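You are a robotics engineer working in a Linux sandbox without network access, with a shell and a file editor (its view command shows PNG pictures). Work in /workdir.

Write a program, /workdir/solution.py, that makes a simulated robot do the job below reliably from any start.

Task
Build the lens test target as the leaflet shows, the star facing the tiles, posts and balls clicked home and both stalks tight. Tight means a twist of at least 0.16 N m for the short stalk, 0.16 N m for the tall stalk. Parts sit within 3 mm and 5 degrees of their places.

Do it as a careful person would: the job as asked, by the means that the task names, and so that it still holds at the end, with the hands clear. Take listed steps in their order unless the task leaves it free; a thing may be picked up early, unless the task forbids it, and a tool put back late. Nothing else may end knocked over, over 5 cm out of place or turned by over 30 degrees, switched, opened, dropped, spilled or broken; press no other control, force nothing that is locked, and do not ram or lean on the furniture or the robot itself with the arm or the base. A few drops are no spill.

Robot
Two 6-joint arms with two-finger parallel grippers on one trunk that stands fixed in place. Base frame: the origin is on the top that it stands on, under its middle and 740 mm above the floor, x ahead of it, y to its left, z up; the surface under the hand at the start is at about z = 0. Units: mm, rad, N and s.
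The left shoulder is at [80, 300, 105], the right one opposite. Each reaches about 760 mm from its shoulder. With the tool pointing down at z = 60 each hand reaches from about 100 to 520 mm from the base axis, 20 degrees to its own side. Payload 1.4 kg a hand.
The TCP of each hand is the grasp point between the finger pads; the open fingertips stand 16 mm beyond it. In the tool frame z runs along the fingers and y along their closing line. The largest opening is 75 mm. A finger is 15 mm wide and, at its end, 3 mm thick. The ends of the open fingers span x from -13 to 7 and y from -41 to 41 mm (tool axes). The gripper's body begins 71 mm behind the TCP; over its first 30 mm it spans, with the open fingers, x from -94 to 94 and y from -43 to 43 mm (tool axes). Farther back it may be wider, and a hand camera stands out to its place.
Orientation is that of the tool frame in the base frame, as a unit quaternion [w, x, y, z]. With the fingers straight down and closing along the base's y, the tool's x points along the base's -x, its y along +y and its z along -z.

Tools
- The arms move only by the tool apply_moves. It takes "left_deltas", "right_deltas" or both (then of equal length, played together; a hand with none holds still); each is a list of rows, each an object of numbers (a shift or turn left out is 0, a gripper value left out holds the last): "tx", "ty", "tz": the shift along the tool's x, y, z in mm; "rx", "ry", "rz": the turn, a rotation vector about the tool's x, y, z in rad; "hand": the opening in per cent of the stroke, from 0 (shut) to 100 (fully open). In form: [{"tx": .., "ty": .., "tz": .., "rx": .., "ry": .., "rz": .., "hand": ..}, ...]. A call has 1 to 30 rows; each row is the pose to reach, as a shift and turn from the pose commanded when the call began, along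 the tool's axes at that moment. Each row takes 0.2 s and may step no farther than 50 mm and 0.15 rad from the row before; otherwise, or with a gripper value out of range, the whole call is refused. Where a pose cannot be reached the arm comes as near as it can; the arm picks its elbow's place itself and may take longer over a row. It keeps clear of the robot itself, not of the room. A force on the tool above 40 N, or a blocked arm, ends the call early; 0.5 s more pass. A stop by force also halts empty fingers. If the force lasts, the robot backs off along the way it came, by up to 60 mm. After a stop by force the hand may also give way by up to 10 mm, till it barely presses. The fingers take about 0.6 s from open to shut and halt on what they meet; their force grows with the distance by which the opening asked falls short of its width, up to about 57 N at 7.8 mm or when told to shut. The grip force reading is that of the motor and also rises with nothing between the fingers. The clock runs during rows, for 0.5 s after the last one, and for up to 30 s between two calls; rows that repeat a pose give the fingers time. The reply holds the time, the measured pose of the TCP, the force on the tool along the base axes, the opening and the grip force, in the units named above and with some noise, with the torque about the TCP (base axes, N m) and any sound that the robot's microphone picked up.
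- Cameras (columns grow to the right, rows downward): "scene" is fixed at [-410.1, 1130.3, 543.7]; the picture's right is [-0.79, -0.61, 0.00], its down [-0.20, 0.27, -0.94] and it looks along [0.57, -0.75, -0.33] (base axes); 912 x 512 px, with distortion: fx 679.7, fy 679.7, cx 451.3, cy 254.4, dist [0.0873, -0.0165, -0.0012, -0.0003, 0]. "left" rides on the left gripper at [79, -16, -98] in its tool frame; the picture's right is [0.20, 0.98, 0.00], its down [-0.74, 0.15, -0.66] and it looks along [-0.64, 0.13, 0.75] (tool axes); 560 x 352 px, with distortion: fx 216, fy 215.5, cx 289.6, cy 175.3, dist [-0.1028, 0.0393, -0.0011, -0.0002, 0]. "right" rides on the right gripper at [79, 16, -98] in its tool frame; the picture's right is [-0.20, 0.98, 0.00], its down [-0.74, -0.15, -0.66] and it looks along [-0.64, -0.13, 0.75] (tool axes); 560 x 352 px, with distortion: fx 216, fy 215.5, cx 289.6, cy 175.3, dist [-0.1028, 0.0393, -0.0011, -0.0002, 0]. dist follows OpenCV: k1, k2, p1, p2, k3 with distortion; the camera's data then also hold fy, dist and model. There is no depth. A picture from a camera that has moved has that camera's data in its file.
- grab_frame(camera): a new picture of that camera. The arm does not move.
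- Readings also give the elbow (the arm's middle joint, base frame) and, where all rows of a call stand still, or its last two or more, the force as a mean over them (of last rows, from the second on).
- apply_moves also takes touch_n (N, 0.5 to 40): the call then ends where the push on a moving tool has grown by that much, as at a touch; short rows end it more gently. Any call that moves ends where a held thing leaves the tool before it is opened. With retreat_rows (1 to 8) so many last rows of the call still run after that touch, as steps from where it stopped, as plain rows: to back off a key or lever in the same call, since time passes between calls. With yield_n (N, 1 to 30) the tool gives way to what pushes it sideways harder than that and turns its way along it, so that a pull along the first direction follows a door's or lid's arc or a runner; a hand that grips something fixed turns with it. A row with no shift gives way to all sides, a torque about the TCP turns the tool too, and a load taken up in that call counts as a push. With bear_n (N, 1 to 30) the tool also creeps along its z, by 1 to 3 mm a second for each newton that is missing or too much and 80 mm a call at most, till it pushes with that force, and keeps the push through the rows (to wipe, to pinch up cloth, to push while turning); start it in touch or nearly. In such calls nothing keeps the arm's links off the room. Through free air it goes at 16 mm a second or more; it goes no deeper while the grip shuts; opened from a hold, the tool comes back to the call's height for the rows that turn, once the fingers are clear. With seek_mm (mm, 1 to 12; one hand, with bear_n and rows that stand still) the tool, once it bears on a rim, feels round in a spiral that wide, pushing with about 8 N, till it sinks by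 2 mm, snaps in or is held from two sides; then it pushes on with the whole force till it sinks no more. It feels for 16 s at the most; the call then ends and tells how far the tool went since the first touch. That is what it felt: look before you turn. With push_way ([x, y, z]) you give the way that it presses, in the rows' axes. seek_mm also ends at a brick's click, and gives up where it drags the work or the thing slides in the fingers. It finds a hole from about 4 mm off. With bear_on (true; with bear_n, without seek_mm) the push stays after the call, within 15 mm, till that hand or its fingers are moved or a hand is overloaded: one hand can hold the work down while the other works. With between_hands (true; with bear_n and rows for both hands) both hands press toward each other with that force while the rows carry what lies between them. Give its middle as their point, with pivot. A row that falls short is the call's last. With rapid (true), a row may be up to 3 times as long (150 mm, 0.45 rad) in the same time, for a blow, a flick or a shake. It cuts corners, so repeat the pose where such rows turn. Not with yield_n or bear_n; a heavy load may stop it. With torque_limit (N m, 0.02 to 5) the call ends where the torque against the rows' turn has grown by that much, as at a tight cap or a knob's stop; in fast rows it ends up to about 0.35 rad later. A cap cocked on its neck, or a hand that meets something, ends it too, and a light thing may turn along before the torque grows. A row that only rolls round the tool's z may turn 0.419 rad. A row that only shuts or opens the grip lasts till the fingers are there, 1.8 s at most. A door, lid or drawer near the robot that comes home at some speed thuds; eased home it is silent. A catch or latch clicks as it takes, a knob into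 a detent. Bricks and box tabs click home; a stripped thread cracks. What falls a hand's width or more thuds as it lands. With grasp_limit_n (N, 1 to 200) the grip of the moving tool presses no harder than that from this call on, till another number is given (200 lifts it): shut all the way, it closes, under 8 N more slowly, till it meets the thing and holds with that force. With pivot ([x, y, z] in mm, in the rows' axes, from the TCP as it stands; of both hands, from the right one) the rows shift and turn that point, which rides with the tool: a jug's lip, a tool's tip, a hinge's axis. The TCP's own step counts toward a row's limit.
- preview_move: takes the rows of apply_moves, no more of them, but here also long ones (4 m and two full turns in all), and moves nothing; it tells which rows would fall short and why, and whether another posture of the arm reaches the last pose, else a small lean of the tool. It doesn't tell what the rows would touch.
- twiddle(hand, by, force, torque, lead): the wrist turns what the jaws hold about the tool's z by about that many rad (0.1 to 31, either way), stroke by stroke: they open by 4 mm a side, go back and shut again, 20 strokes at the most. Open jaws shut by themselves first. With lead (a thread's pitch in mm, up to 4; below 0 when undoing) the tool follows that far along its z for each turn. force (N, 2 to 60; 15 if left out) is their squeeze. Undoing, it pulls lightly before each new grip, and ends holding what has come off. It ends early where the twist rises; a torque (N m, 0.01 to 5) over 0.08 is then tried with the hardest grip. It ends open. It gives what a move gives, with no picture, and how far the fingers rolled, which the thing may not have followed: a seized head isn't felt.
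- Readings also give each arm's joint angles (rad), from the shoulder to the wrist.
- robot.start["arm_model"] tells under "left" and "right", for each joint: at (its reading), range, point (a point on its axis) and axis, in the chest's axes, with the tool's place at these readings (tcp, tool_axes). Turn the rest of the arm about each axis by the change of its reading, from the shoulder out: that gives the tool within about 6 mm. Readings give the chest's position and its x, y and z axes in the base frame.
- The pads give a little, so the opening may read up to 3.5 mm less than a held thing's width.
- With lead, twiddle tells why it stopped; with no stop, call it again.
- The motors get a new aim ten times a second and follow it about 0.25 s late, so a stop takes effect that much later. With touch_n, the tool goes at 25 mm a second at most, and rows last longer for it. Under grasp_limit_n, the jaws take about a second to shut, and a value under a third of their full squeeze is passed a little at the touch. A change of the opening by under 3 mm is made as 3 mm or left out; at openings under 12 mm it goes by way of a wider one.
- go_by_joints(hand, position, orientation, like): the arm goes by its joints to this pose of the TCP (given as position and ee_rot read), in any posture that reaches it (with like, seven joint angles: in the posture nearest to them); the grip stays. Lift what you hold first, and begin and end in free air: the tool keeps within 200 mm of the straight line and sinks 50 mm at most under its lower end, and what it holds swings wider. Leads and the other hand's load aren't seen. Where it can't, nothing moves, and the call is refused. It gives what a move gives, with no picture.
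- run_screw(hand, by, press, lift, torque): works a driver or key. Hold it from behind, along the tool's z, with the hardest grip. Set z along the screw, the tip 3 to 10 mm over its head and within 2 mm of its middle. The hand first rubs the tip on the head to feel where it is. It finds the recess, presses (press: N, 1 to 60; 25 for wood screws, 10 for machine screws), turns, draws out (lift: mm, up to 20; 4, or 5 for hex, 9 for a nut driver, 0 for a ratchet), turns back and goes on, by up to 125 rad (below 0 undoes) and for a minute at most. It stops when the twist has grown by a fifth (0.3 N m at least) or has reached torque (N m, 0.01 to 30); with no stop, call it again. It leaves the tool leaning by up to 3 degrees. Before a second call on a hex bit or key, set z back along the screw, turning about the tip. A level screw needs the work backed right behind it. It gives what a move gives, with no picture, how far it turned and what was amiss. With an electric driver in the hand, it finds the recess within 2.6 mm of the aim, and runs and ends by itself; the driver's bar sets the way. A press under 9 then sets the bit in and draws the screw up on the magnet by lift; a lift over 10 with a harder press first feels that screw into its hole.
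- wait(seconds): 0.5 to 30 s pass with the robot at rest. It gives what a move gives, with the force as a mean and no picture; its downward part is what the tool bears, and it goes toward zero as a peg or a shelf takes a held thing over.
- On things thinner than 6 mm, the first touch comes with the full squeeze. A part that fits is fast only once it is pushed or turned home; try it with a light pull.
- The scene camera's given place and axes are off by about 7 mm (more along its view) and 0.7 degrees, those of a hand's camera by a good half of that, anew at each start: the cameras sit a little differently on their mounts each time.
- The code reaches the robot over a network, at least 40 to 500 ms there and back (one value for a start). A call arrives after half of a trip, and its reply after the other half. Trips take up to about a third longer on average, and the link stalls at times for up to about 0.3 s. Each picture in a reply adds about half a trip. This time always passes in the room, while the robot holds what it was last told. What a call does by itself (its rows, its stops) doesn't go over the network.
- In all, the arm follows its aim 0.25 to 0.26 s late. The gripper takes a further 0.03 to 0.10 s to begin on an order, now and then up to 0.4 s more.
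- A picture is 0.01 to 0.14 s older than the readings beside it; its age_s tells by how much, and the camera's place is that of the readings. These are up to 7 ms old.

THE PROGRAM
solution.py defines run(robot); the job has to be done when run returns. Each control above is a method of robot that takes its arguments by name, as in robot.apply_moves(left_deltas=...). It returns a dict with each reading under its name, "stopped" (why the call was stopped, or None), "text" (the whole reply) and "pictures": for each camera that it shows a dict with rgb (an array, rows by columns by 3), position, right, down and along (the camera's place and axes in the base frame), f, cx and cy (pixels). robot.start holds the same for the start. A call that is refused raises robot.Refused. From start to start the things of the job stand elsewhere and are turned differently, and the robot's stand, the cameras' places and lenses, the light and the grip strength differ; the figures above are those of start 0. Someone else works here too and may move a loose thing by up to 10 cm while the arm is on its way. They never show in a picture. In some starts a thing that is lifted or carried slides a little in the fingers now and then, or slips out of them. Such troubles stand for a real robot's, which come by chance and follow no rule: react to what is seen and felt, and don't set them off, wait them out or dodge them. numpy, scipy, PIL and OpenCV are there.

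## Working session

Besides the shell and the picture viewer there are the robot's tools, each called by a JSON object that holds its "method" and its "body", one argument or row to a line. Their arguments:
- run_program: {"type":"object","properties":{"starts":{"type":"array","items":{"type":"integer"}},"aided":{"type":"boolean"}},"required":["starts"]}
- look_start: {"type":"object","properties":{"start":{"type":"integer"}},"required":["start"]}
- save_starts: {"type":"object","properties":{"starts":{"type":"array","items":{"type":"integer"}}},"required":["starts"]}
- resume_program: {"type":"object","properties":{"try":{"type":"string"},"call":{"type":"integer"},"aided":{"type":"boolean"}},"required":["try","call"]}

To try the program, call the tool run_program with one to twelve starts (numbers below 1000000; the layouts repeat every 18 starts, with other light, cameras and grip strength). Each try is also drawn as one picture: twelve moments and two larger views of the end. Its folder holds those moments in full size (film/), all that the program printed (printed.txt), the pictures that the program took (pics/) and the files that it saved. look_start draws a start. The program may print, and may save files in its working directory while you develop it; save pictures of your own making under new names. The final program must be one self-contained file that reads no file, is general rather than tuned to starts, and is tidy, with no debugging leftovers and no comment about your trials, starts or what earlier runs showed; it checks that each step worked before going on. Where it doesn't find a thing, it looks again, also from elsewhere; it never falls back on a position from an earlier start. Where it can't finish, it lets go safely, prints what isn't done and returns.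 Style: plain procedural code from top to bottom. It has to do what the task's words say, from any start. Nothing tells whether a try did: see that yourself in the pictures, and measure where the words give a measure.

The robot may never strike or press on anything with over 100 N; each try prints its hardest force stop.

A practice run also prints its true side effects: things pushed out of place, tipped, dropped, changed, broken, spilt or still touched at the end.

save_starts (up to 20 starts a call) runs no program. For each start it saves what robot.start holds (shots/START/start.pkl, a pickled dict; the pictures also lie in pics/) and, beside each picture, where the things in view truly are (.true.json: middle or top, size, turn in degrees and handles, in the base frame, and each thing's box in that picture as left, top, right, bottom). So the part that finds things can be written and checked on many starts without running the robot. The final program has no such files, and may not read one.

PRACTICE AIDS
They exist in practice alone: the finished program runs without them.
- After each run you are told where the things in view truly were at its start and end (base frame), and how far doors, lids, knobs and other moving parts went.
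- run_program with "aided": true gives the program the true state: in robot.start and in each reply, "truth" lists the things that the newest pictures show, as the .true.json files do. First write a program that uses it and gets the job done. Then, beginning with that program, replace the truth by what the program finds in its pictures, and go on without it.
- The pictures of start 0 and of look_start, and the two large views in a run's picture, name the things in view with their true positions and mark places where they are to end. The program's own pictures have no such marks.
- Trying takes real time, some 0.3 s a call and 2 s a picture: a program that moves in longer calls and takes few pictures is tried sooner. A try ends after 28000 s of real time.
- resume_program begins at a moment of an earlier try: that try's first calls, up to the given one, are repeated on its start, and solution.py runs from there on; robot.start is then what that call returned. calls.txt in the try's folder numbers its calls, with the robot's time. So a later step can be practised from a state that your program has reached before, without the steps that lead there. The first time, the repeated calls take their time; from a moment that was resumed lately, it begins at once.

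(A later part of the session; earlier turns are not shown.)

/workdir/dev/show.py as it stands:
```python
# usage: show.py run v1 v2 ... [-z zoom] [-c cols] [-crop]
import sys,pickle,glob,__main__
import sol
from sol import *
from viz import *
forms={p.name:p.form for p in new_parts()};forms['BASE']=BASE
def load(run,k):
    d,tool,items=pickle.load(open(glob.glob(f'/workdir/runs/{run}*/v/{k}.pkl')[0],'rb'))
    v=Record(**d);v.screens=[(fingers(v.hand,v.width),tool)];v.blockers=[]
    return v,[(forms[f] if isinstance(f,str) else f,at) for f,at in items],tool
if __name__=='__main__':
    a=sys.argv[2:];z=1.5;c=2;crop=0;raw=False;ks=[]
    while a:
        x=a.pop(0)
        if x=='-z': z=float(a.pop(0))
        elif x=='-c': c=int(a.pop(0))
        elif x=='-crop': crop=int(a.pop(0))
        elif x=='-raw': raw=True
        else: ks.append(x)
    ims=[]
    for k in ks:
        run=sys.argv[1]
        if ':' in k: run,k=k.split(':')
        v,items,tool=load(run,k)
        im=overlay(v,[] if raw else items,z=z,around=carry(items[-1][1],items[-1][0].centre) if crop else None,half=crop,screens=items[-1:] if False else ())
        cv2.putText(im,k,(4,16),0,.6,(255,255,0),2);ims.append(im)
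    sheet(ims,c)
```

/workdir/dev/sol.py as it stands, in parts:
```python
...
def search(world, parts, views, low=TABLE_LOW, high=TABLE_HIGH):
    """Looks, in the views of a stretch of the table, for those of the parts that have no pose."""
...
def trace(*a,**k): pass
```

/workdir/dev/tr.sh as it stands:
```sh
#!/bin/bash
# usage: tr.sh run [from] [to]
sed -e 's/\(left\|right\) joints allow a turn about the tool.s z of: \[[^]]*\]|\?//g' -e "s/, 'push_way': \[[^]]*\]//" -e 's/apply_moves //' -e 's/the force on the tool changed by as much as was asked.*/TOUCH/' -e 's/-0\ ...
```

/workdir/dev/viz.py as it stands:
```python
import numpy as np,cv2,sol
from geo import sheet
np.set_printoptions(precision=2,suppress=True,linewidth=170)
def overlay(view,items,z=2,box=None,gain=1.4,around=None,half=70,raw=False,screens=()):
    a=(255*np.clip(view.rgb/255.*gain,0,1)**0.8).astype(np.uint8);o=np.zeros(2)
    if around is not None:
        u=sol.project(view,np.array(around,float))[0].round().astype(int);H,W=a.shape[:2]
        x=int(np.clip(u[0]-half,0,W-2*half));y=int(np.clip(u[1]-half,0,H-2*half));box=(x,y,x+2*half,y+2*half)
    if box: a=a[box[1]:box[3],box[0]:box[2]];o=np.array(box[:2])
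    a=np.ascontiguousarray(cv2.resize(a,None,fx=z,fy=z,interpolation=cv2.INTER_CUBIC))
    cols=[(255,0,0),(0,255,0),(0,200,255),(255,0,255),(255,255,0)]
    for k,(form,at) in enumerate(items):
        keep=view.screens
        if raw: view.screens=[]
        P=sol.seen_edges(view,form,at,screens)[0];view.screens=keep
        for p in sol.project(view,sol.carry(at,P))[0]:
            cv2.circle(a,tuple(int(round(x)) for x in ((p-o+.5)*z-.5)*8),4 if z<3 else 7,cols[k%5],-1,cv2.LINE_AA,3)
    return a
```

View /workdir/runs/025_start5/film.png

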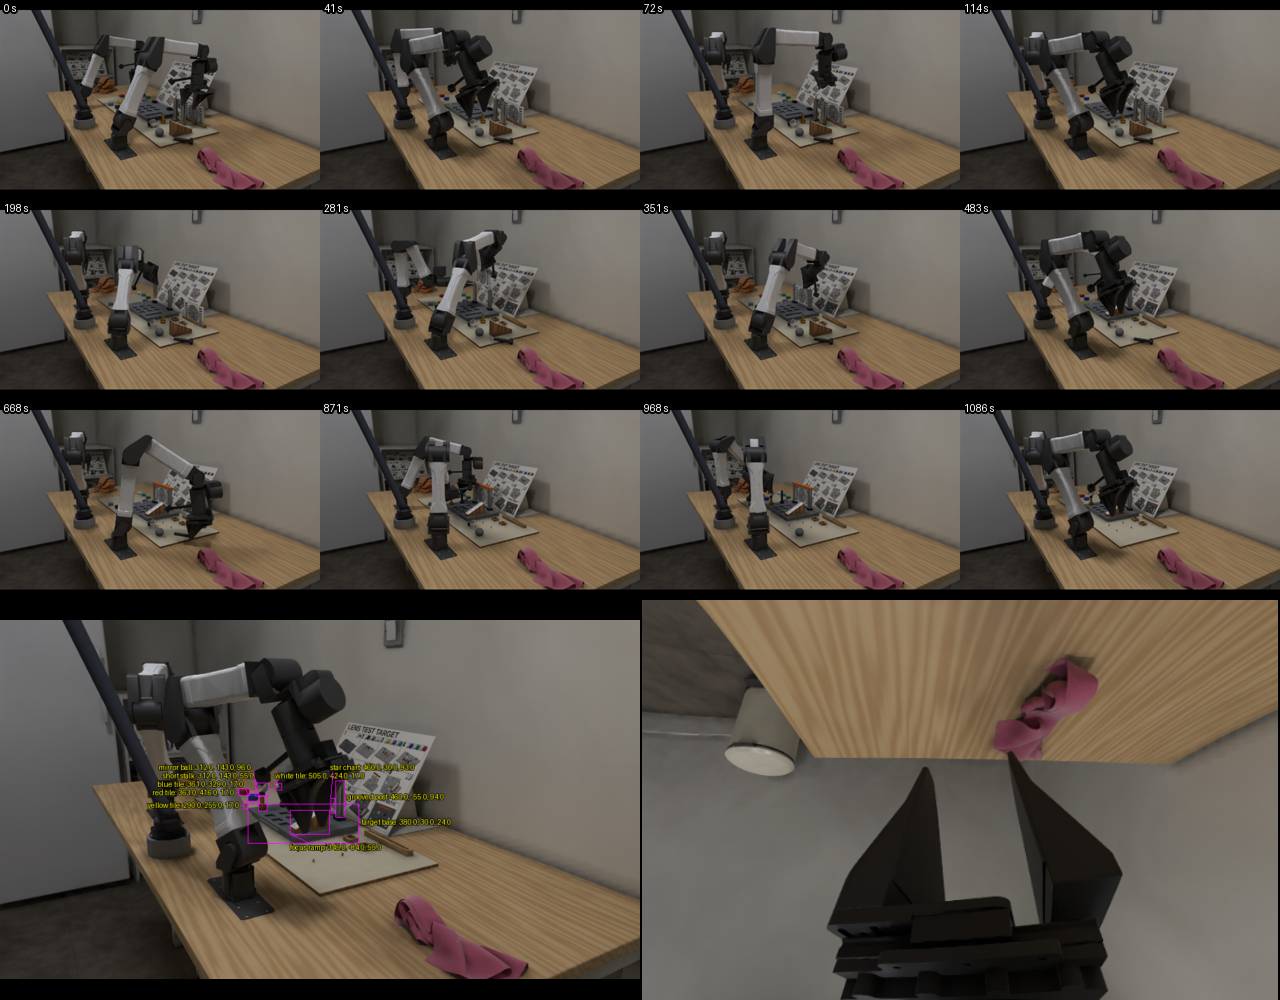

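```bash
cd /workdir/dev; grep -c snap ../runs/025_start5/replies.txt; grep -h heard ../runs/025_start5/replies.txt | sort | uniq -c; echo '{}' > cfg.json; nproc; free -m
```

```text
2
      2 heard: snap
2
               total        used        free      shared  buff/cache   available
Mem:            3984         330        3660          13         216        3654
Swap:              0           0           0
```

{"method": "run_program", "body": {
  "starts": [18,19,20,22]
}}

```text
start 18: the program ran to its end; ended at 2235 s after 1407 calls; force stops 0; side effects: none; picture: runs/026_start18/film.png
truly, at the start (base frame, mm): target base middle [380.0, 130.0, 24.0], turned -90.0 degrees; white tile middle [458.0, 528.0, 17.0], turned 34.0 degrees; grey tile middle [237.0, 502.0, 17.0], turned 172.0 degrees; black tile middle [396.0, 419.0, 17.0], turned 46.0 degrees; teal tile middle [342.0, 393.0, 17.0], turned -1.0 degrees; purple tile middle [479.0, 346.0, 17.0], turned 67.0 degrees; yellow tile middle [182.0, 414.0, 13.0], turned 172.0 degrees; red tile middle [507.0, 429.0, 17.0], turned -47.0 degrees; green tile middle [395.0, 366.0, 17.0], turned 35.0 degrees; blue tile middle [240.0, 277.0, 17.0], turned -86.0 degrees; star chart middle [482.0, -140.0, 59.0], turned -90.0 degrees; orange rail middle [209.0, 82.0, 14.0], turned 92.0 degrees; focus ramp middle [387.0, -313.0, 40.0], turned -5.0 degrees; grooved post middle [420.0, -70.0, 74.0], turned -90.0 degrees; grooved post middle [420.0, -135.0, 74.0], turned -90.0 degrees; short stalk middle [344.0, -96.0, 18.0], turned -26.0 degrees
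truly, at the end (base frame, mm): target base middle [377.0, 128.0, 24.0], turned -88.0 degrees; white tile middle [394.0, 175.0, 30.0], turned 92.0 degrees; grey tile middle [395.0, 129.0, 30.0], turned 92.0 degrees; black tile middle [397.0, 83.0, 30.0], turned -88.0 degrees; teal tile middle [348.0, 173.0, 30.0], turned -179.0 degrees; purple tile middle [349.0, 128.0, 30.0], turned -88.0 degrees; yellow tile middle [350.0, 81.0, 30.0], turned -178.0 degrees; red tile middle [302.0, 172.0, 30.0], turned 92.0 degrees; green tile middle [303.0, 126.0, 30.0], turned 2.0 degrees; blue tile middle [304.0, 80.0, 30.0], turned -88.0 degrees; star chart middle [457.0, 131.0, 93.0], turned -88.0 degrees; orange rail middle [457.0, 130.0, 152.0], turned 92.0 degrees; focus ramp middle [345.0, 13.0, 55.0], turned -89.0 degrees; grooved post middle [455.0, 215.0, 94.0], turned -88.0 degrees; grooved post middle [459.0, 45.0, 94.0], turned -88.0 degrees; short stalk middle [306.0, 239.0, 55.0], turned 7.0 degrees
While working on the yellow tile: the fingers did not get the yellow tile.
The short stalk took a twist of 0.32 N m.
The tall stalk took a twist of 0.33 N m.
While working on the mirror ball: the mirror ball does not go in.
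While working on the mirror ball: the mirror ball does not go in.
While working on the mirror ball: the mirror ball does not go in.
While working on the mirror ball: the mirror ball does not go in.
While working on the mirror ball: the right arm was held up (it fell short).
While working on the mirror ball: the mirror ball is not where it was.
CRASH                       ~~~~~~~~^^^^^^^^^^^^
  File "solution.py", line 2012, in build_in
    raise Failed(f"the {part.name} could not be put in")
<run_path>.Failed: the mirror ball could not be put in

start 19: the program ran to its end; ended at 1152 s after 761 calls; force stops 0; side effects: none; picture: runs/026_start19/film.png
truly, at the start (base frame, mm): target base middle [380.0, -20.0, 24.0], turned -90.0 degrees; white tile middle [421.0, 333.0, 17.0], turned 170.0 degrees; grey tile middle [229.0, 356.0, 17.0], turned 113.0 degrees; black tile middle [525.0, 250.0, 14.0], turned 174.0 degrees; teal tile middle [261.0, 168.0, 17.0], turned -76.0 degrees; purple tile middle [486.0, 181.0, 17.0], turned 60.0 degrees; yellow tile middle [265.0, 224.0, 17.0], turned -94.0 degrees; red tile middle [354.0, 236.0, 17.0], turned -151.0 degrees; green tile middle [201.0, 152.0, 17.0], turned 133.0 degrees; blue tile middle [438.0, 406.0, 15.0], turned 47.0 degrees; star chart middle [482.0, -290.0, 59.0], turned -90.0 degrees; orange rail middle [219.0, -100.0, 14.0], turned -88.0 degrees; focus ramp middle [341.0, -393.0, 42.0], turned 104.0 degrees; grooved post middle [420.0, -220.0, 74.0], turned -90.0 degrees; grooved post middle [420.0, -285.0, 74.0], turned -87.0 degrees; short stalk middle [345.0, -220.0, 35.0], turned -90.0 degrees
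truly, at the end (base frame, mm): target base middle [380.0, -20.0, 24.0], turned -90.0 degrees; teal tile middle [352.0, 25.0, 30.0], turned -90.0 degrees; purple tile middle [352.0, -21.0, 30.0], turned 90.0 degrees; red tile middle [306.0, 25.0, 30.0], turned -90.0 degrees; green tile middle [307.0, -20.0, 30.0], turned 90.0 degrees; blue tile middle [307.0, -67.0, 30.0], turned 0.0 degrees; focus ramp middle [354.0, 301.0, 42.0], turned -67.0 degrees; short stalk middle [345.0, -220.0, 35.0], turned -90.0 degrees; mirror ball middle [295.0, -215.0, 25.0], turned -117.0 degrees; tall stalk middle [316.0, -335.0, 18.0], turned 166.0 degrees; grey ball middle [172.0, -280.0, 17.0], turned 159.0 degrees; lens cloth middle [287.0, -676.0, 16.0], its own corners [[259.0, -602.0, 1.0], [267.0, -683.0, 1.0], [351.0, -792.0, 1.0], [229.0, -702.0, 1.0]], 24% lying open; cream work board middle [355.0, -20.0, 12.0], turned -90.0 degrees; orange t-shirt middle [334.0, 654.0, 35.0], its own corners (two of the hem, then the upper outer ends) [[394.0, 678.0, 1.0], [343.0, 631.0, 1.0], [228.0, 665.0, 1.0], [310.0, 693.0, 1.0]], the middle of its top edge [318.0, 675.0, 77.0], 17% lying open; target leaflet middle [630.0, -15.0, 133.0], turned -89.0 degrees
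While working on the black tile: the black tile is not where it was.
While working on the ramp: the ramp is not where it was.
While working on the ramp: the ramp does not go in.
While working on the ramp: the ramp does not go in.
While working on the ramp: the ramp is not where it was.
While working on the ramp: the right arm was held up (it fell short).
While working on the ramp: row 1 steps farther than a row can; nothing moved.
CRASH                              ~~~~~~~~^^^^^^^^^^^^
  File "solution.py", line 2012, in build_in
    raise Failed(f"the {part.name} could not be put in")
<run_path>.Failed: the ramp could not be put in

start 20: the program ran to its end; ended at 702 s after 436 calls; force stops 0; side effects: tgt rail is still touched; picture: runs/026_start20/film.png
truly, at the start (base frame, mm): target base middle [380.0, -270.0, 24.0], turned -90.0 degrees; white tile middle [331.0, -84.0, 17.0], turned -70.0 degrees; grey tile middle [225.0, 95.0, 17.0], turned -42.0 degrees; black tile middle [357.0, -12.0, 17.0], turned 107.0 degrees; teal tile middle [224.0, -78.0, 17.0], turned 163.0 degrees; purple tile middle [499.0, -56.0, 17.0], turned -105.0 degrees; yellow tile middle [243.0, 42.0, 17.0], turned 25.0 degrees; red tile middle [231.0, -133.0, 17.0], turned 154.0 degrees; green tile middle [443.0, 139.0, 17.0], turned -62.0 degrees; blue tile middle [407.0, 1.0, 17.0], turned 140.0 degrees; star chart middle [482.0, -540.0, 59.0], turned -90.0 degrees; orange rail middle [184.0, -280.0, 13.0], turned 115.0 degrees; focus ramp middle [339.0, -650.0, 42.0], turned -178.0 degrees; grooved post middle [420.0, -470.0, 74.0], turned -90.0 degrees; grooved post middle [420.0, -535.0, 74.0], turned -90.0 degrees; short stalk middle [345.0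, -470.0, 35.0], turned -90.0 degrees
truly, at the end (base frame, mm): target base middle [390.0, -276.0, 24.0], turned -94.0 degrees; black tile middle [404.0, -324.0, 30.0], turned 176.0 degrees; teal tile middle [366.0, -229.0, 30.0], turned 176.0 degrees; purple tile middle [363.0, -274.0, 30.0], turned -4.0 degrees; yellow tile middle [359.0, -320.0, 30.0], turned -94.0 degrees; red tile middle [320.0, -225.0, 30.0], turned 176.0 degrees; green tile middle [316.0, -271.0, 30.0], turned 86.0 degrees; blue tile middle [313.0, -317.0, 30.0], turned 86.0 degrees; star chart middle [410.0, -254.0, 41.0], turned -92.0 degrees; orange rail middle [312.0, -52.0, 252.0], turned 140.0 degrees; focus ramp middle [339.0, -650.0, 42.0], turned -178.0 degrees; grooved post middle [476.0, -198.0, 94.0], turned -94.0 degrees; grooved post middle [463.0, -367.0, 94.0], turned -94.0 degrees; short stalk middle [345.0, -470.0, 35.0], turned -90.0 degrees; mirror ball middle [52.0, -485.0, 17.0], turned 171.0 degrees; tall stalk middle [345.0, -545.0, 53.0], turned -90.0 degrees
While working on the blue tile: the blue tile is not where it was.
While working on the green tile: there is no clear way for the right arm.
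While working on the green tile: there is no clear way for the right arm.
While working on the green tile: there is no clear way for the right arm.
While working on the green tile: there is no clear way for the right arm.
While working on the green tile: there is no clear way for the right arm.
While working on the green tile: there is no clear way for the right arm.
While working on the star chart: the right arm was held up (stopped in row 5 (right hand): the held thing left the tool; the commanded pose is now the measured one).
While working on the rail: there is no clear way for the left arm.
While working on the rail: there is no place to put the rail down.
While working on the rail: there is no place to put the rail down.
While working on the rail: there is no place to put the rail down.
While working on the rail: there is no place to put the rail down.
While working on the rail: there is no place to put the rail down.
While working on the rail: there is no place to put the rail down.
While working on the rail: there is no place to put the rail down.
While working on the rail: there is no place to put the rail down.
While working on the rail: there is no place to put the rail down.
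CRASH                              ~~~~~~~~^^^^^^^^^^^^
  File "solution.py", line 2012, in build_in
    raise Failed(f"the {part.name} could not be put in")
<run_path>.Failed: the rail could not be put in

start 22: the program ran to its end; ended at 1171 s after 704 calls; force stops 6, the hardest at 65 N; side effects: none; picture: runs/026_start22/film.png
truly, at the start (base frame, mm): target base middle [380.0, -20.0, 24.0], turned -90.0 degrees; white tile middle [473.0, 329.0, 17.0], turned 73.0 degrees; grey tile middle [244.0, 323.0, 17.0], turned 18.0 degrees; black tile middle [381.0, 389.0, 17.0], turned -51.0 degrees; teal tile middle [298.0, 182.0, 17.0], turned 48.0 degrees; purple tile middle [451.0, 180.0, 17.0], turned -73.0 degrees; yellow tile middle [179.0, 296.0, 13.0], turned 132.0 degrees; red tile middle [526.0, 243.0, 14.0], turned 36.0 degrees; green tile middle [401.0, 312.0, 17.0], turned 48.0 degrees; blue tile middle [387.0, 217.0, 17.0], turned -107.0 degrees; star chart middle [482.0, -290.0, 59.0], turned -90.0 degrees; orange rail middle [124.0, 23.0, 6.0], turned -87.0 degrees; focus ramp middle [335.0, -365.0, 42.0], turned -90.0 degrees; grooved post middle [420.0, -220.0, 74.0], turned -90.0 degrees; grooved post middle [420.0, -284.0, 74.0], turned -89.0 degrees; short stalk middle [345.0, -220.0, 35.0], turned -90.0 degrees
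truly, at the end (base frame, mm): target base middle [380.0, -20.0, 24.0], turned -90.0 degrees; white tile middle [398.0, 26.0, 30.0], turned -90.0 degrees; grey tile middle [398.0, -20.0, 30.0], turned 90.0 degrees; black tile middle [398.0, -66.0, 30.0], turned -90.0 degrees; teal tile middle [352.0, 26.0, 30.0], turned 90.0 degrees; purple tile middle [352.0, -20.0, 30.0], turned 0.0 degrees; yellow tile middle [352.0, -66.0, 30.0], turned 90.0 degrees; red tile middle [306.0, 26.0, 30.0], turned 0.0 degrees; green tile middle [306.0, -20.0, 30.0], turned 90.0 degrees; blue tile middle [306.0, -67.0, 30.0], turned 0.0 degrees; star chart middle [461.0, -20.0, 93.0], turned -90.0 degrees; orange rail middle [124.0, 23.0, 6.0], turned -87.0 degrees; focus ramp middle [335.0, -365.0, 42.0], turned -90.0 degrees; grooved post middle [460.0, 65.0, 94.0], turned -90.0 degrees; grooved post middle [460.0, -105.0, 94.0], turned -90.0 degrees; short stalk middle [345.0, -220.0, 35.0], turned -90.0 degrees
While working on the black tile: the black tile is not where it was.
While working on the red tile: the red tile is not where it was.
While working on the rail: the fingers did not get the rail.
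While working on the rail: the fingers did not get the rail.
While working on the rail: the fingers did not get the rail.
While working on the rail: the fingers did not get the rail.
While working on the rail: the fingers did not get the rail.
While working on the rail: the fingers did not get the rail.
While working on the rail: the fingers did not get the rail.
While working on the rail: the fingers did not get the rail.
While working on the rail: the fingers did not get the rail.
While working on the rail: the fingers did not get the rail.
CRASH                              ~~~~~~~~^^^^^^^^^^^^
  File "solution.py", line 2012, in build_in
    raise Failed(f"the {part.name} could not be put in")
<run_path>.Failed: the rail could not be put in
```

```bash
cd /workdir/dev; cat > sm.py <<'E'
import sys,glob,re
for r in sys.argv[1:]:
  for f in sorted(glob.glob(f'/workdir/runs/{r}*/trace.txt')):
    out=[];cur=None
    for l in open(f):
        t=l.split();n=int(t[0]) if t and t[0].isdigit() else None
        if n is None or len(t)<2: continue
        if t[1]=='==':
            if cur: out.append(cur)
            cur=dict(n=n,name=t[3][:4]+(t[4][0] if len(t)>4 else ''),pecks=0,tags='')
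        elif cur is None: continue
        elif t[1]=='PLAN': cur['tags']+=('L' if ' left ' in l[len('PLAN')+14:] or re.search(r'left \d',l) else 'R')+('*' if ' spot ' in l else '>' if ' meet ' in l else '')
        elif t[1]=='creep': cur['pecks']+=0.25
        elif t[1]=='TROUBLE': cur['tags']+='!'
        elif t[1]=='SLID': cur['tags']+='s'
        elif t[1]=='FIND': cur['tags']+='f'
        elif t[1]=='seated': cur['tags']+='v' if 'v' in cur['tags'] or ',' in cur['tags'] else ','
    if cur: out.append(cur)
    print(f.split('/')[3],' '.join('%d:%s%s%s'%(c['n'],c['name'],c['tags'].replace(',',''),'%d'%c['pecks'] if c['pecks']>=2 else '') for c in out))
E
python3 sm.py 026
```

```text
026_start18 52:blactL 73:greytL 93:whittL 109:whittL 129:yelltL! 143:yelltffL 190:purptL 210:tealtL 233:bluetL 252:greetL 272:redtL 288:redtL 309:righpRs 336:leftpL 362:starcRv 398:railL 419:rampRs10 503:shorsR> 590:tallsR> 721:mirrbR!16 873:mirrb 881:mirrbR!16 1044:mirrb 1052:mirrbR!16 1197:mirrb 1206:mirrbR!16 1395:mirrb! 1397:mirrb 1404:mirrbL! 1407:end
026_start19 53:blactL! 55:blactfL 80:blactL 94:blactR 115:greytL 137:whittL 159:yelltL2 187:purptL 207:tealtL 226:bluetL 245:greetL 265:redtL 286:righpRs 314:leftpRs 340:starcR>v2 401:railR 425:rampR* 440:rampL! 445:rampfL!16 580:ramp 589:rampLs!16 712:ramps 720:rampL! 722:rampfLs! 751:ramp! 752:ramp 760:end
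026_start20 51:blactR 71:greytR 94:whittR 113:yelltR 132:purptR 148:purptR 168:tealtR2 197:bluetR! 201:bluetfR 232:greetR! 241:greet! 241:greet! 241:greet! 241:greet! 241:greet! 241:greet 248:greetR 269:redtR 288:righpR 314:leftpRs 342:starcR>! 345:starcfR>sv2 415:railR>! 436:rail! 436:rail! 436:rail! 436:rail! 436:rail! 436:rail! 436:rail! 436:rail! 436:rail! 436:end
026_start22 52:blactL! 54:blactfL2 94:greytL 110:greytL 125:greytL 139:greytR 161:whittL 177:whittL 196:yelltL* 210:yelltL 224:yelltR 245:purptL 265:tealtL 284:bluetL2 313:greetL 335:redtL 349:redtL! 352:redtfL 387:righpR 415:leftpR4 462:starcR>v4 533:railL! 540:railfL! 558:railfR! 575:railfL! 596:railfL! 610:railfL! 630:railfR! 646:railfL! 666:railfL! 684:railfL! 704:end
```

```bash
cd /workdir/dev; ./tr.sh 026_start18 300 760 | grep ' base \|PLAN' | awk '{print}' | cut -c1-90 | awk 'NR%2==1 || /PLAN/' | head -50; W=150 ./tr.sh 026_start18 721 790 | grep -v 'first\|  >\|creep\|settle'
```

```text
309 base 0.69 283 [-0.5 -0.2 0.4 0 -0.2 -0.1] <v60>
309 PLAN right post right 0.75 direct [-2.8 0 71.4] [0.7 0 -0.7]
323 base 0.80 93 [2.1 -2.5 -3.3 -0.1 0 -0.4] <v64>
336 base 0.73 223 [1.0 -1.3 -2.7 -0.1 0.2 -0.4] <v68>
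336 PLAN left post left 0.80 direct [-2.8 0 71.4] [0.7 0 -0.7]
350 base 0.86 173 [0 1.1 0.2 0 -0.1 0] <v72>
362 base 0.79 319 [-0.8 0 0.5 0 0.1 0.1] <v76>
362 PLAN star chart right 7.54 direct [0 -48.8 71.6] [0.0 0.9 -0.5]
375 base 0.81 83 [1.6 0.4 -1.2 -0.1 -0.1 -0.1] <v80>
387 base 0.60 251 [-0.3 0.1 0.1 0 -0.1 -0.1] <v84>
398 base 0.77 406 [-0.3 0 -0.1 0.3 0.2 -0.2] <v87>
398 base 0.76 338 [0 -0.2 0.3 0 -0.1 -0.1] <v89>
398 PLAN rail left 3.28 direct [0.0 -14.2 17.3] [0 -0.6 -0.8]
409 base 0.77 130 [0 -0.8 0.2 0 0 -0.1] <v93>
419 base 0.78 131 [-0.3 -0.4 0.4 0.1 0.2 -0.1] <v97>
419 PLAN ramp right 0.39 direct [22.7 0 42.6] [0.3 0 -1.0]
431 base 0.66 135 [1.6 -1.1 0.3 -0.1 -0.4 -0.2] <v101>
441 base 0.80 210 [0.6 0.2 0.7 0.1 0 -0.2] <v104>
461 base 0.78 197 [0.6 0.1 1.0 0 -0.1 -0.2] <v108>
481 base 0.78 209 [0.4 0.2 0.8 0.1 0 -0.1] <v112>
503 PLAN short stalk right 5.59 meet [-6.7 0 9.2] [1.0 0 -0.2]
530 base 0.76 241 [1.7 -0.4 -0.1 0.2 0 -0.1] <v123>
576 base 0.74 328 [-0.4 0.8 -0.3 0 0.1 0] <v128>
590 PLAN tall stalk right 4.40 meet [-6.7 0 9.2] [1.0 0 -0.2]
616 base 0.75 258 [-0.2 -1.1 0.9 -0.2 0 -0.2] <v134>
702 base 0.75 416 [-1.5 -0.6 0.5 -0.2 0.1 -0.1] <v138>
721 PLAN mirror ball right 1.00 direct [-4.1 -0.1 26.8] [0.9 0 -0.3]
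733 base 0.77 512 [-0.7 0.8 0 0.1 0.2 0.1] <v144>
741 base 0.77 460 [-1.2 -0.2 0.1 -0.1 0.3 -0.2] <v148>
721 == saved mirror ball
721 PLAN mirror ball right 1.00 direct [-4.1 -0.1 26.8] [0.9 0 -0.3]
724 spot mirror ball 0.37 0.88 [-2.6 -0.7 -0.1 0 1.0 -0.3] <v141>
729 in hand 0.82 60 [-0.3 -0.1 -1.1 0 0 0.1] free 0.88 [0.1 -0.2 -1.9 0.1 0.3 0.2] <v142>
733 base 0.69 343 [0.3 0.3 -0.2 0 0 -0.5] <v143>
733 base 0.77 512 [-0.7 0.8 0 0.1 0.2 0.1] <v144>
733 in hand 0.83 104 [1.9 1.6 0.1 0.7 -1.4 0] free 0.84 [2.0 1.6 0.1 0.8 -1.7 0] <v145>
733 witness <v146>
738 over [1.5 0.4 6.9 0.4 -0.4 -0.8] F [-3.6 -6.1 7.1] -> 12.14
741 base 0.66 370 [-0.7 0 0.8 0.1 -0.1 -0.4] <v147>
741 base 0.77 460 [-1.2 -0.2 0.1 -0.1 0.3 -0.2] <v148>
741 in hand 0.79 104 [1.2 0.9 0 0.3 -1.0 0] free 0.79 [1.3 0.9 0 0.3 -1.2 -0.1] <v149>
741 witness <v150>
746 over [0 0 3.2 0.4 -0.1 0] F [0.1 0 2.5] -> 3.73
747 over [0.2 0.4 -0.7 0.3 0 0] F [-0.8 -0.7 3.3] -> 0.62
748   press 5 [-2.6 -0.4 5.8] joints off [-0.6 -0.3 0.1 -9.1 2.3 0.4] trim [9.1 -2.3 -0.4]
749   press 10 [-1.5 -0.7 11.9] joints off [1.5 -1.7 -1.6 -7.8 1.2 -1.6] trim [16.9 -3.6 1.1]
750   press 14 [-0.8 -1.3 17.2] joints off [3.4 -2.1 -0.6 -11.1 -2.6 -4.6] trim [28.1 -1.0 5.7]
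751   press 18 [-2.0 0.2 19.7] joints off [1.8 -0.6 -1.6 -6.8 3.0 -3.9] trim [34.8 -4.0 9.6]
752   press 22 [-5.9 -11.4 6.5] joints off [4.5 -8.8 -4.9 -56.1 -17.4 -1.2] trim [91.0 13.4 10.8]
753 over [-3.7 1.2 1.7 -1.4 1.3 1.1] F [5.3 11.5 -6.7] -> 1.70
758 over [1.4 2.5 7.6 1.3 -0.8 -0.4] F [1.7 0.5 4.0] -> 9.64
764 over [1.6 4.5 7.2 1.5 -0.3 -0.1] F [-1.2 -3.9 3.6] -> 8.84
767 base 0.65 378 [-1.9 1.1 1.0 -0.1 0.1 0] <v151>
767 base 0.78 477 [-1.0 0.3 0 -0.1 0.2 0.1] <v152>
767 in hand 0.83 106 [1.0 0.5 0.1 -0.5 0 0] free 0.84 [1.0 0.5 0.1 -0.6 -0.1 0] <v153>
767 witness <v154>
772 over [1.2 -0.7 1.6 0 -0.3 -0.3] F [-0.3 -0.8 0.9] -> 1.55
773 over [1.2 0.5 -1.2 0 -0.3 -0.2] F [-2.8 -7.9 1.5] -> -1.18
774   press 5 [-0.7 -3.9 4.1] joints off [-0.5 3.9 -4.3 -9.7 -4.8 3.1] trim [9.7 4.8 -3.1]
775   press 10 [2.4 3.5 8.1] joints off [0.2 0.2 -2.4 -11.3 -2.5 1.9] trim [21.0 7.3 -5.0]
776   press 14 [0.2 -0.2 15.6] joints off [1.6 0.2 -3.7 -5.9 -1.9 -4.9] trim [26.9 9.2 -0.1]
777   press 18 [1.5 3.7 20.5] joints off [-1.3 0.5 -11.9 5.9 2.1 -3.5] trim [21.0 7.1 3.4]
778   press 22 [-0.2 -0.6 22.4] joints off [0.4 8.0 -17.0 10.9 1.6 -5.1] trim [10.1 5.5 8.5]
779   press 26 [-4.2 -7.3 13.8] joints off [4.3 -1.8 -30.4 -28.2 -36.3 5.8] trim [38.3 41.9 2.7]
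780   press 30 [-5.7 -11.1 20.7] joints off [1.9 2.6 -46.5 -2.5 -25.8 6.0] trim [40.8 67.7 -3.3]
781   press 34 [-4.7 -9.1 22.1] joints off [0.3 10.6 -59.2 23.8 -13.9 2.1] trim [17.0 81.6 -5.4]
782 over [11.8 25.0 126.6 22.9 -8.4 -1.2] F [0.6 0.8 -1.8] -> 126.60
787 over [0.1 0.6 2.4 0.4 -0.1 0] F [0.5 1.1 2.1] -> 2.47
788 over [0.3 0.6 0.7 0.6 -0.2 0] F [-0.3 0.1 1.3] -> 0.68
789   press 5 [1.1 2.8 5.2] joints off [0.5 -0.1 -1.4 -7.6 2.5 -1.4] trim [7.6 -2.5 1.4]
790   press 10 [0.3 -0.1 13.6] joints off [-0.5 0.6 -7.2 0 0.5 -1.8] trim [7.6 -3.0 3.2]
```

```bash
cd /workdir/dev; for r in 18 19 20 22; do echo == $r; ./tr.sh 026_start$r 280 470 | grep 'press\|PLAN.*post\|seated.*post' | grep -B2 'seated' | cut -c1-110; grep -h "grip_force" ../runs/026_start$r/replies.txt | awk '{print $2}' | sort -n | tail -1; done; grep -A22 '^#782 ' ../runs/026_start18/replies.txt | grep -v right_xx | cut -c1-200 | grep -v '^left\|chest'; grep -A22 '^#781 ' ../runs/026_start18/replies.txt | cut -c1-200 | grep -v '^left\|chest' | head -14
```

```text
== 18
331   press 10 [-2.8 -4.4 8.4] joints off [0.2 -1.2 -11.0 5.2 0 -2.2] trim [-3.7 -0.7 -2.8]
332   press 14 [-1.7 0.3 17.4] joints off [-3.5 -1.9 -10.9 7.2 5.3 -1.5] trim [-11.0 -6.0 -1.3]
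336 seated right post 0.78 105 free 0.78 [-2.7 0.3 -0.1 0.2 1.9 -2.8] <v69>
--
357   press 5 [-4.6 1.5 6.9] joints off [0.1 -2.6 -2.6 -3.6 1.5 -0.5] trim [3.6 -1.5 0.5]
358   press 10 [-6.2 1.7 16.4] joints off [2.3 -0.8 -4.1 -4.3 -1.0 -2.6] trim [7.9 -0.5 3.1]
362 seated left post 0.84 110 free 0.83 [-1.4 -0.1 0 -0.1 0.8 1.3] <v77>
57.9
== 19
309   press 10 [-5.1 -0.2 11.8] joints off [-4.6 -13.6 8.7 -12.4 7.5 1.6] trim [21.9 -11.5 -2.9]
310   press 14 [-0.1 2.7 15.7] joints off [-2.7 -9.6 2.3 -4.9 5.2 1.6] trim [26.9 -16.7 -4.5]
314 seated right post 0.80 110 free 0.78 [-0.7 0.1 0.3 0 -0.2 -0.8] <v73>
--
335   press 10 [2.0 3.1 12.1] joints off [2.1 -4.3 -0.6 -7.7 -4.3 4.1] trim [13.9 10.5 -9.1]
336   press 14 [-2.2 -3.5 12.8] joints off [1.2 -0.3 -8.7 2.3 -5.6 -2.0] trim [11.6 16.1 -7.0]
340 seated left post 0.85 105 free 0.84 [-1.4 0.1 -0.1 0.1 0.8 -1.3] <v81>
59.0
== 20
309   press 10 [1.6 0 13.8] joints off [0.6 3.4 -15.4 7.4 1.5 -1.2] trim [-13.0 -5.5 0.8]
310   press 14 [0.5 -0.8 17.0] joints off [2.6 -3.4 -4.8 -2.1 -1.2 0.8] trim [-10.9 -4.3 -0.1]
314 seated right post 0.74 112 free 0.75 [-0.2 0 0.1 0 0.1 -0.8] <v73>
--
337   press 10 [-5.7 -1.7 12.1] joints off [-0.6 -1.5 -5.2 2.1 2.3 0.9] trim [0.2 -7.5 -4.2]
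338   press 14 [2.6 1.5 18.4] joints off [0.5 -6.9 3.4 -7.9 0.3 -3.2] trim [8.1 -7.7 -1.0]
342 seated left post 0.76 120 free 0.77 [-0.8 0.1 -0.2 0 1.6 -2.0] <v81>
57.7
== 22
410   press 10 [-3.8 -3.7 10.4] joints off [0.1 -1.5 -7.8 1.7 -0.8 -1.2] trim [-2.1 -1.9 -3.0]
411   press 14 [0.9 -0.7 15.8] joints off [1.4 -9.3 3.9 -8.0 -2.4 -1.3] trim [5.9 0.5 -1.7]
415 seated right post 0.66 119 free 0.69 [-4.8 0.7 0.1 0.3 3.4 -3.2] <v93>
--
457   press 10 [-1.4 1.3 14.2] joints off [1.7 -0.7 -2.6 -4.0 -6.9 0.9] trim [4.9 14.6 -1.4]
458   press 14 [-5.2 -5.0 14.8] joints off [3.2 -0.3 -3.7 -0.7 -10.5 -2.4] trim [5.5 25.1 1.0]
462 seated left post 0.86 103 free 0.85 [-3.8 0.3 -1.3 -0.2 0.2 -1.0] <v105>
56.7
#782 apply_moves {} (5.2s real)
clock: 1382.3
right_position: [309.5, 252.9, 236.9]
right_ee_rot: [0.637, -0.2, 0.649, 0.365]
right_force: [0.6, 0.8, -1.8]
right_moment: [0.01, 0.03, 0.05]
right_width: 36.0
right_grip_force: 57.0
right_joint angles: [1.25, 0.447, 0.0, 1.7, -0.66, 2.0, 0.185]
right_elbow: [102.2, -173.0, 343.0]
right joints allow a turn about the tool's z of: [1.745, -2.094]
stops so far: 1
#783 apply_moves {} (1.4s real)
#781 apply_moves {} (1.7s real)
clock: 1376.0
right_position: [300.0, 242.5, 94.4]
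right_ee_rot: [0.513, -0.319, 0.764, 0.229]
right_force: [-4.7, -9.1, 22.1]
right_moment: [-0.17, -0.15, -0.18]
right_width: 36.0
right_grip_force: 57.0
right_joint angles: [1.251, 0.581, 0.0, 1.634, -0.23, 1.976, 0.195]
right_elbow: [112.0, -143.1, 326.0]
right joints allow a turn about the tool's z of: [1.745, -2.269]
stops so far: 1
#782 apply_moves {} (5.2s real)
```

```bash
cd /workdir/dev; W=130 ./tr.sh 026_start18 419 503 | grep -v 'first\|  >\|creep\|settle\|witness'; W=130 ./tr.sh 026_start19 425 500 | grep -v 'first\|  >\|creep\|settle\|witness'
```

```text
419 base 0.78 131 [-0.3 -0.4 0.4 0.1 0.2 -0.1] <v97>
419 seated rail 0.89 139 free 0.90 [0.3 0.4 0.2 -0.2 0.7 0.1] <v98>
419 == saved ramp
419 PLAN ramp right 0.39 direct [22.7 0 42.6] [0.3 0 -1.0]
424 spot ramp 0.23 0.49 [0 1.1 -0.3 -0.3 -0.6 -1.1] <v99>
429 in hand 0.69 91 [0.2 -0.3 -0.2 0.3 -0.4 0.8] free 0.70 [0.7 2.7 -2.6 5.1 -0.9 0.4] <v100>
431 base 0.66 135 [1.6 -1.1 0.3 -0.1 -0.4 -0.2] <v101>
431 in hand 0.63 88 [-0.1 -0.1 0 0.1 -0.3 -0.1] free 0.69 [1.5 0 -4.8 0.1 -0.9 0.2] <v102>
436 over [-0.6 0.3 4.8 0.1 0 0.1] F [4.4 3.8 5.0] -> 5.75
441 base 0.64 142 [-0.9 -0.2 -1.0 -0.1 -0.3 0.2] <v103>
441 base 0.80 210 [0.6 0.2 0.7 0.1 0 -0.2] <v104>
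441 in hand 0.55 211 [-0.1 -0.3 -0.2 -0.3 0 -0.4] free 0.64 [-0.1 1.7 0.1 0.2 -0.4 0.3] <v105>
441 SLID
446 over [-0.1 1.1 5.1 0.5 -0.4 -0.3] F [2.5 3.5 9.5] -> 7.56
452 over [0.0 -1.4 6.4 -0.3 0.1 0.2] F [4.4 2.7 9.9] -> 8.94
458 over [1.4 0 5.6 0.2 -0.6 -0.1] F [3.0 3.2 8.8] -> 7.85
461 base 0.68 139 [0.2 -1.1 -2.2 -0.2 -0.1 0] <v107>
461 base 0.78 197 [0.6 0.1 1.0 0 -0.1 -0.2] <v108>
461 in hand 0.56 208 [-1.4 0.4 1.0 0.3 1.5 -0.3] free 0.56 [-1.4 0.4 1.0 0.3 1.5 -0.3] <v109>
466 over [1.2 -0.2 6.0 0.4 -0.8 0.2] F [2.6 3.0 14.5] -> 10.15
472 over [0.4 -1.7 6.2 0.1 -0.4 -0.2] F [-3.8 -2.9 9.4] -> 8.65
478 over [-0.6 -0.1 6.8 0 0 -0.2] F [1.9 0.5 12.3] -> 10.22
481 base 0.66 141 [-0.8 0.1 -1.4 -0.1 -0.3 0.1] <v111>
481 base 0.78 209 [0.4 0.2 0.8 0.1 0 -0.1] <v112>
481 in hand 0.62 211 [-2.8 0.1 1.7 -0.2 2.5 -0.2] free 0.58 [0.2 0.6 3.4 0.8 3.4 0.2] <v113>
486 over [1.3 -0.3 5.7 0.1 -0.6 0] F [1.6 2.6 12.1] -> 9.10
492 over [0.1 -1.0 5.9 0 -0.3 0.1] F [1.9 2.6 11.1] -> 8.94
498 over [-1.8 0.3 2.4 0.2 0.4 0.1] F [1.3 3.1 2.3] -> 2.55
499 over [-1.7 -0.1 1.0 0.2 0.5 0] F [-7.0 -5.4 -0.4] -> 1.02
499 over [-1.7 -0.1 1.0 0.2 0.5 0] F [-7.0 -5.4 -0.4] -> 1.02
499 over [-1.7 -0.1 1.0 0.2 0.5 0] F [-7.0 -5.4 -0.4] -> 1.02
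500 over [-1.4 0.1 1.5 0.5 0.5 0.1] F [-4.5 -2.4 -2.4] -> 1.46
503 base 0.75 224 [-0.4 -0.2 -1.0 -0.2 -0.2 0.1] <v115>
503 seated ramp 0.59 98 free 0.75 [-4.1 2.7 5.1 1.1 -0.1 1.1] <v116>
503 == saved short stalk
503 PLAN short stalk right 5.59 meet [-6.7 0 9.2] [1.0 0 -0.2]
425 base 0.65 215 [-0.1 0.3 -0.6 0 0.1 0.1] <v108>
425 seated rail 0.86 132 free 0.89 [0.2 -1.8 2.6 2.5 0.9 -0.7] <v109>
425 == saved ramp
425 PLAN ramp right 4.99 spot [11.0 0 33.0] [0 0 -1.0]
428 spot ramp 0.40 0.73 [-1.6 -3.2 0.1 -0.5 0.9 -1.8] <v110>
433 in hand 0.71 127 [-0.5 -0.3 0.4 -0.2 0.1 0.5] free 0.71 [-0.6 -0.3 1.1 -0.1 0 0.6] <v111>
435 in hand 0.69 127 [0 -0.2 0.5 0 0.1 0] free 0.77 [0.0 0.3 -0.1 1.1 -0.1 0] <v112>
437 over [-0.3 -0.1 1.0 0.1 -0.1 0.1] F [2.6 5.9 9.3] -> 2.87
440 == saved ramp
440 PLAN ramp left 1.01 direct [5.8 0 30.8] [0.7 0 -0.7]
445 spot ramp 0.18 0.50 [1.9 0.5 0.2 -0.4 0 0.6] <v113>
445 TROUBLE ramp the ramp is not where it was
445 == saved ramp
460 FIND ramp 0 6 [149.4 66.5 0]
460 PLAN ramp left 1.02 direct [5.8 0 30.8] [0.7 0 -0.7]
465 spot ramp 0.24 0.66 [2.1 0.1 0.6 0.1 0 -0.2] <v114>
470 in hand 0.59 96 [0.2 0.8 0.9 0.3 -0.3 0] free 0.66 [0.3 -0.2 2.9 4.8 -0.4 0.4] <v115>
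472 base 0.74 195 [1.4 1.0 -0.5 -0.1 0.1 0.2] <v116>
472 in hand 0.67 94 [-0.9 -0.1 0 0.1 0.6 0.3] free 0.69 [0.3 -0.3 2.3 -0.3 4.4 -0.2] <v117>
477 over [3.8 0 4.6 -0.1 -1.1 0.3] F [0.3 -1.6 5.0] -> 6.27
482 base 0.73 167 [0.6 0.2 -0.1 0 0.1 0] <v118>
482 base 0.78 362 [0.1 0 0.6 0 -0.2 0] <v119>
482 in hand 0.62 220 [0.2 -0.4 0 -0.3 -0.2 0.1] free 0.60 [0.1 -0.3 0.2 0 -0.4 0] <v120>
487 over [1.2 -4.1 5.4 -1.3 -0.5 -0.2] F [-1.5 0.5 5.9] -> 7.58
493 over [0.7 -1.9 6.6 -0.2 -0.3 0.2] F [0.1 3.9 4.3] -> 7.92
499 over [2.1 -0.4 4.9 -0.4 -0.8 -0.2] F [-0.9 -4.1 6.4] -> 7.42
```

```bash
cd /workdir/dev; export OMP_NUM_THREADS=1; python3 show.py 026_start18 105 106 116 026_start19:117 026_start19:121 026_start19:114 -z 2.5 -c 3 -crop 100
```

```text
(no output)
```

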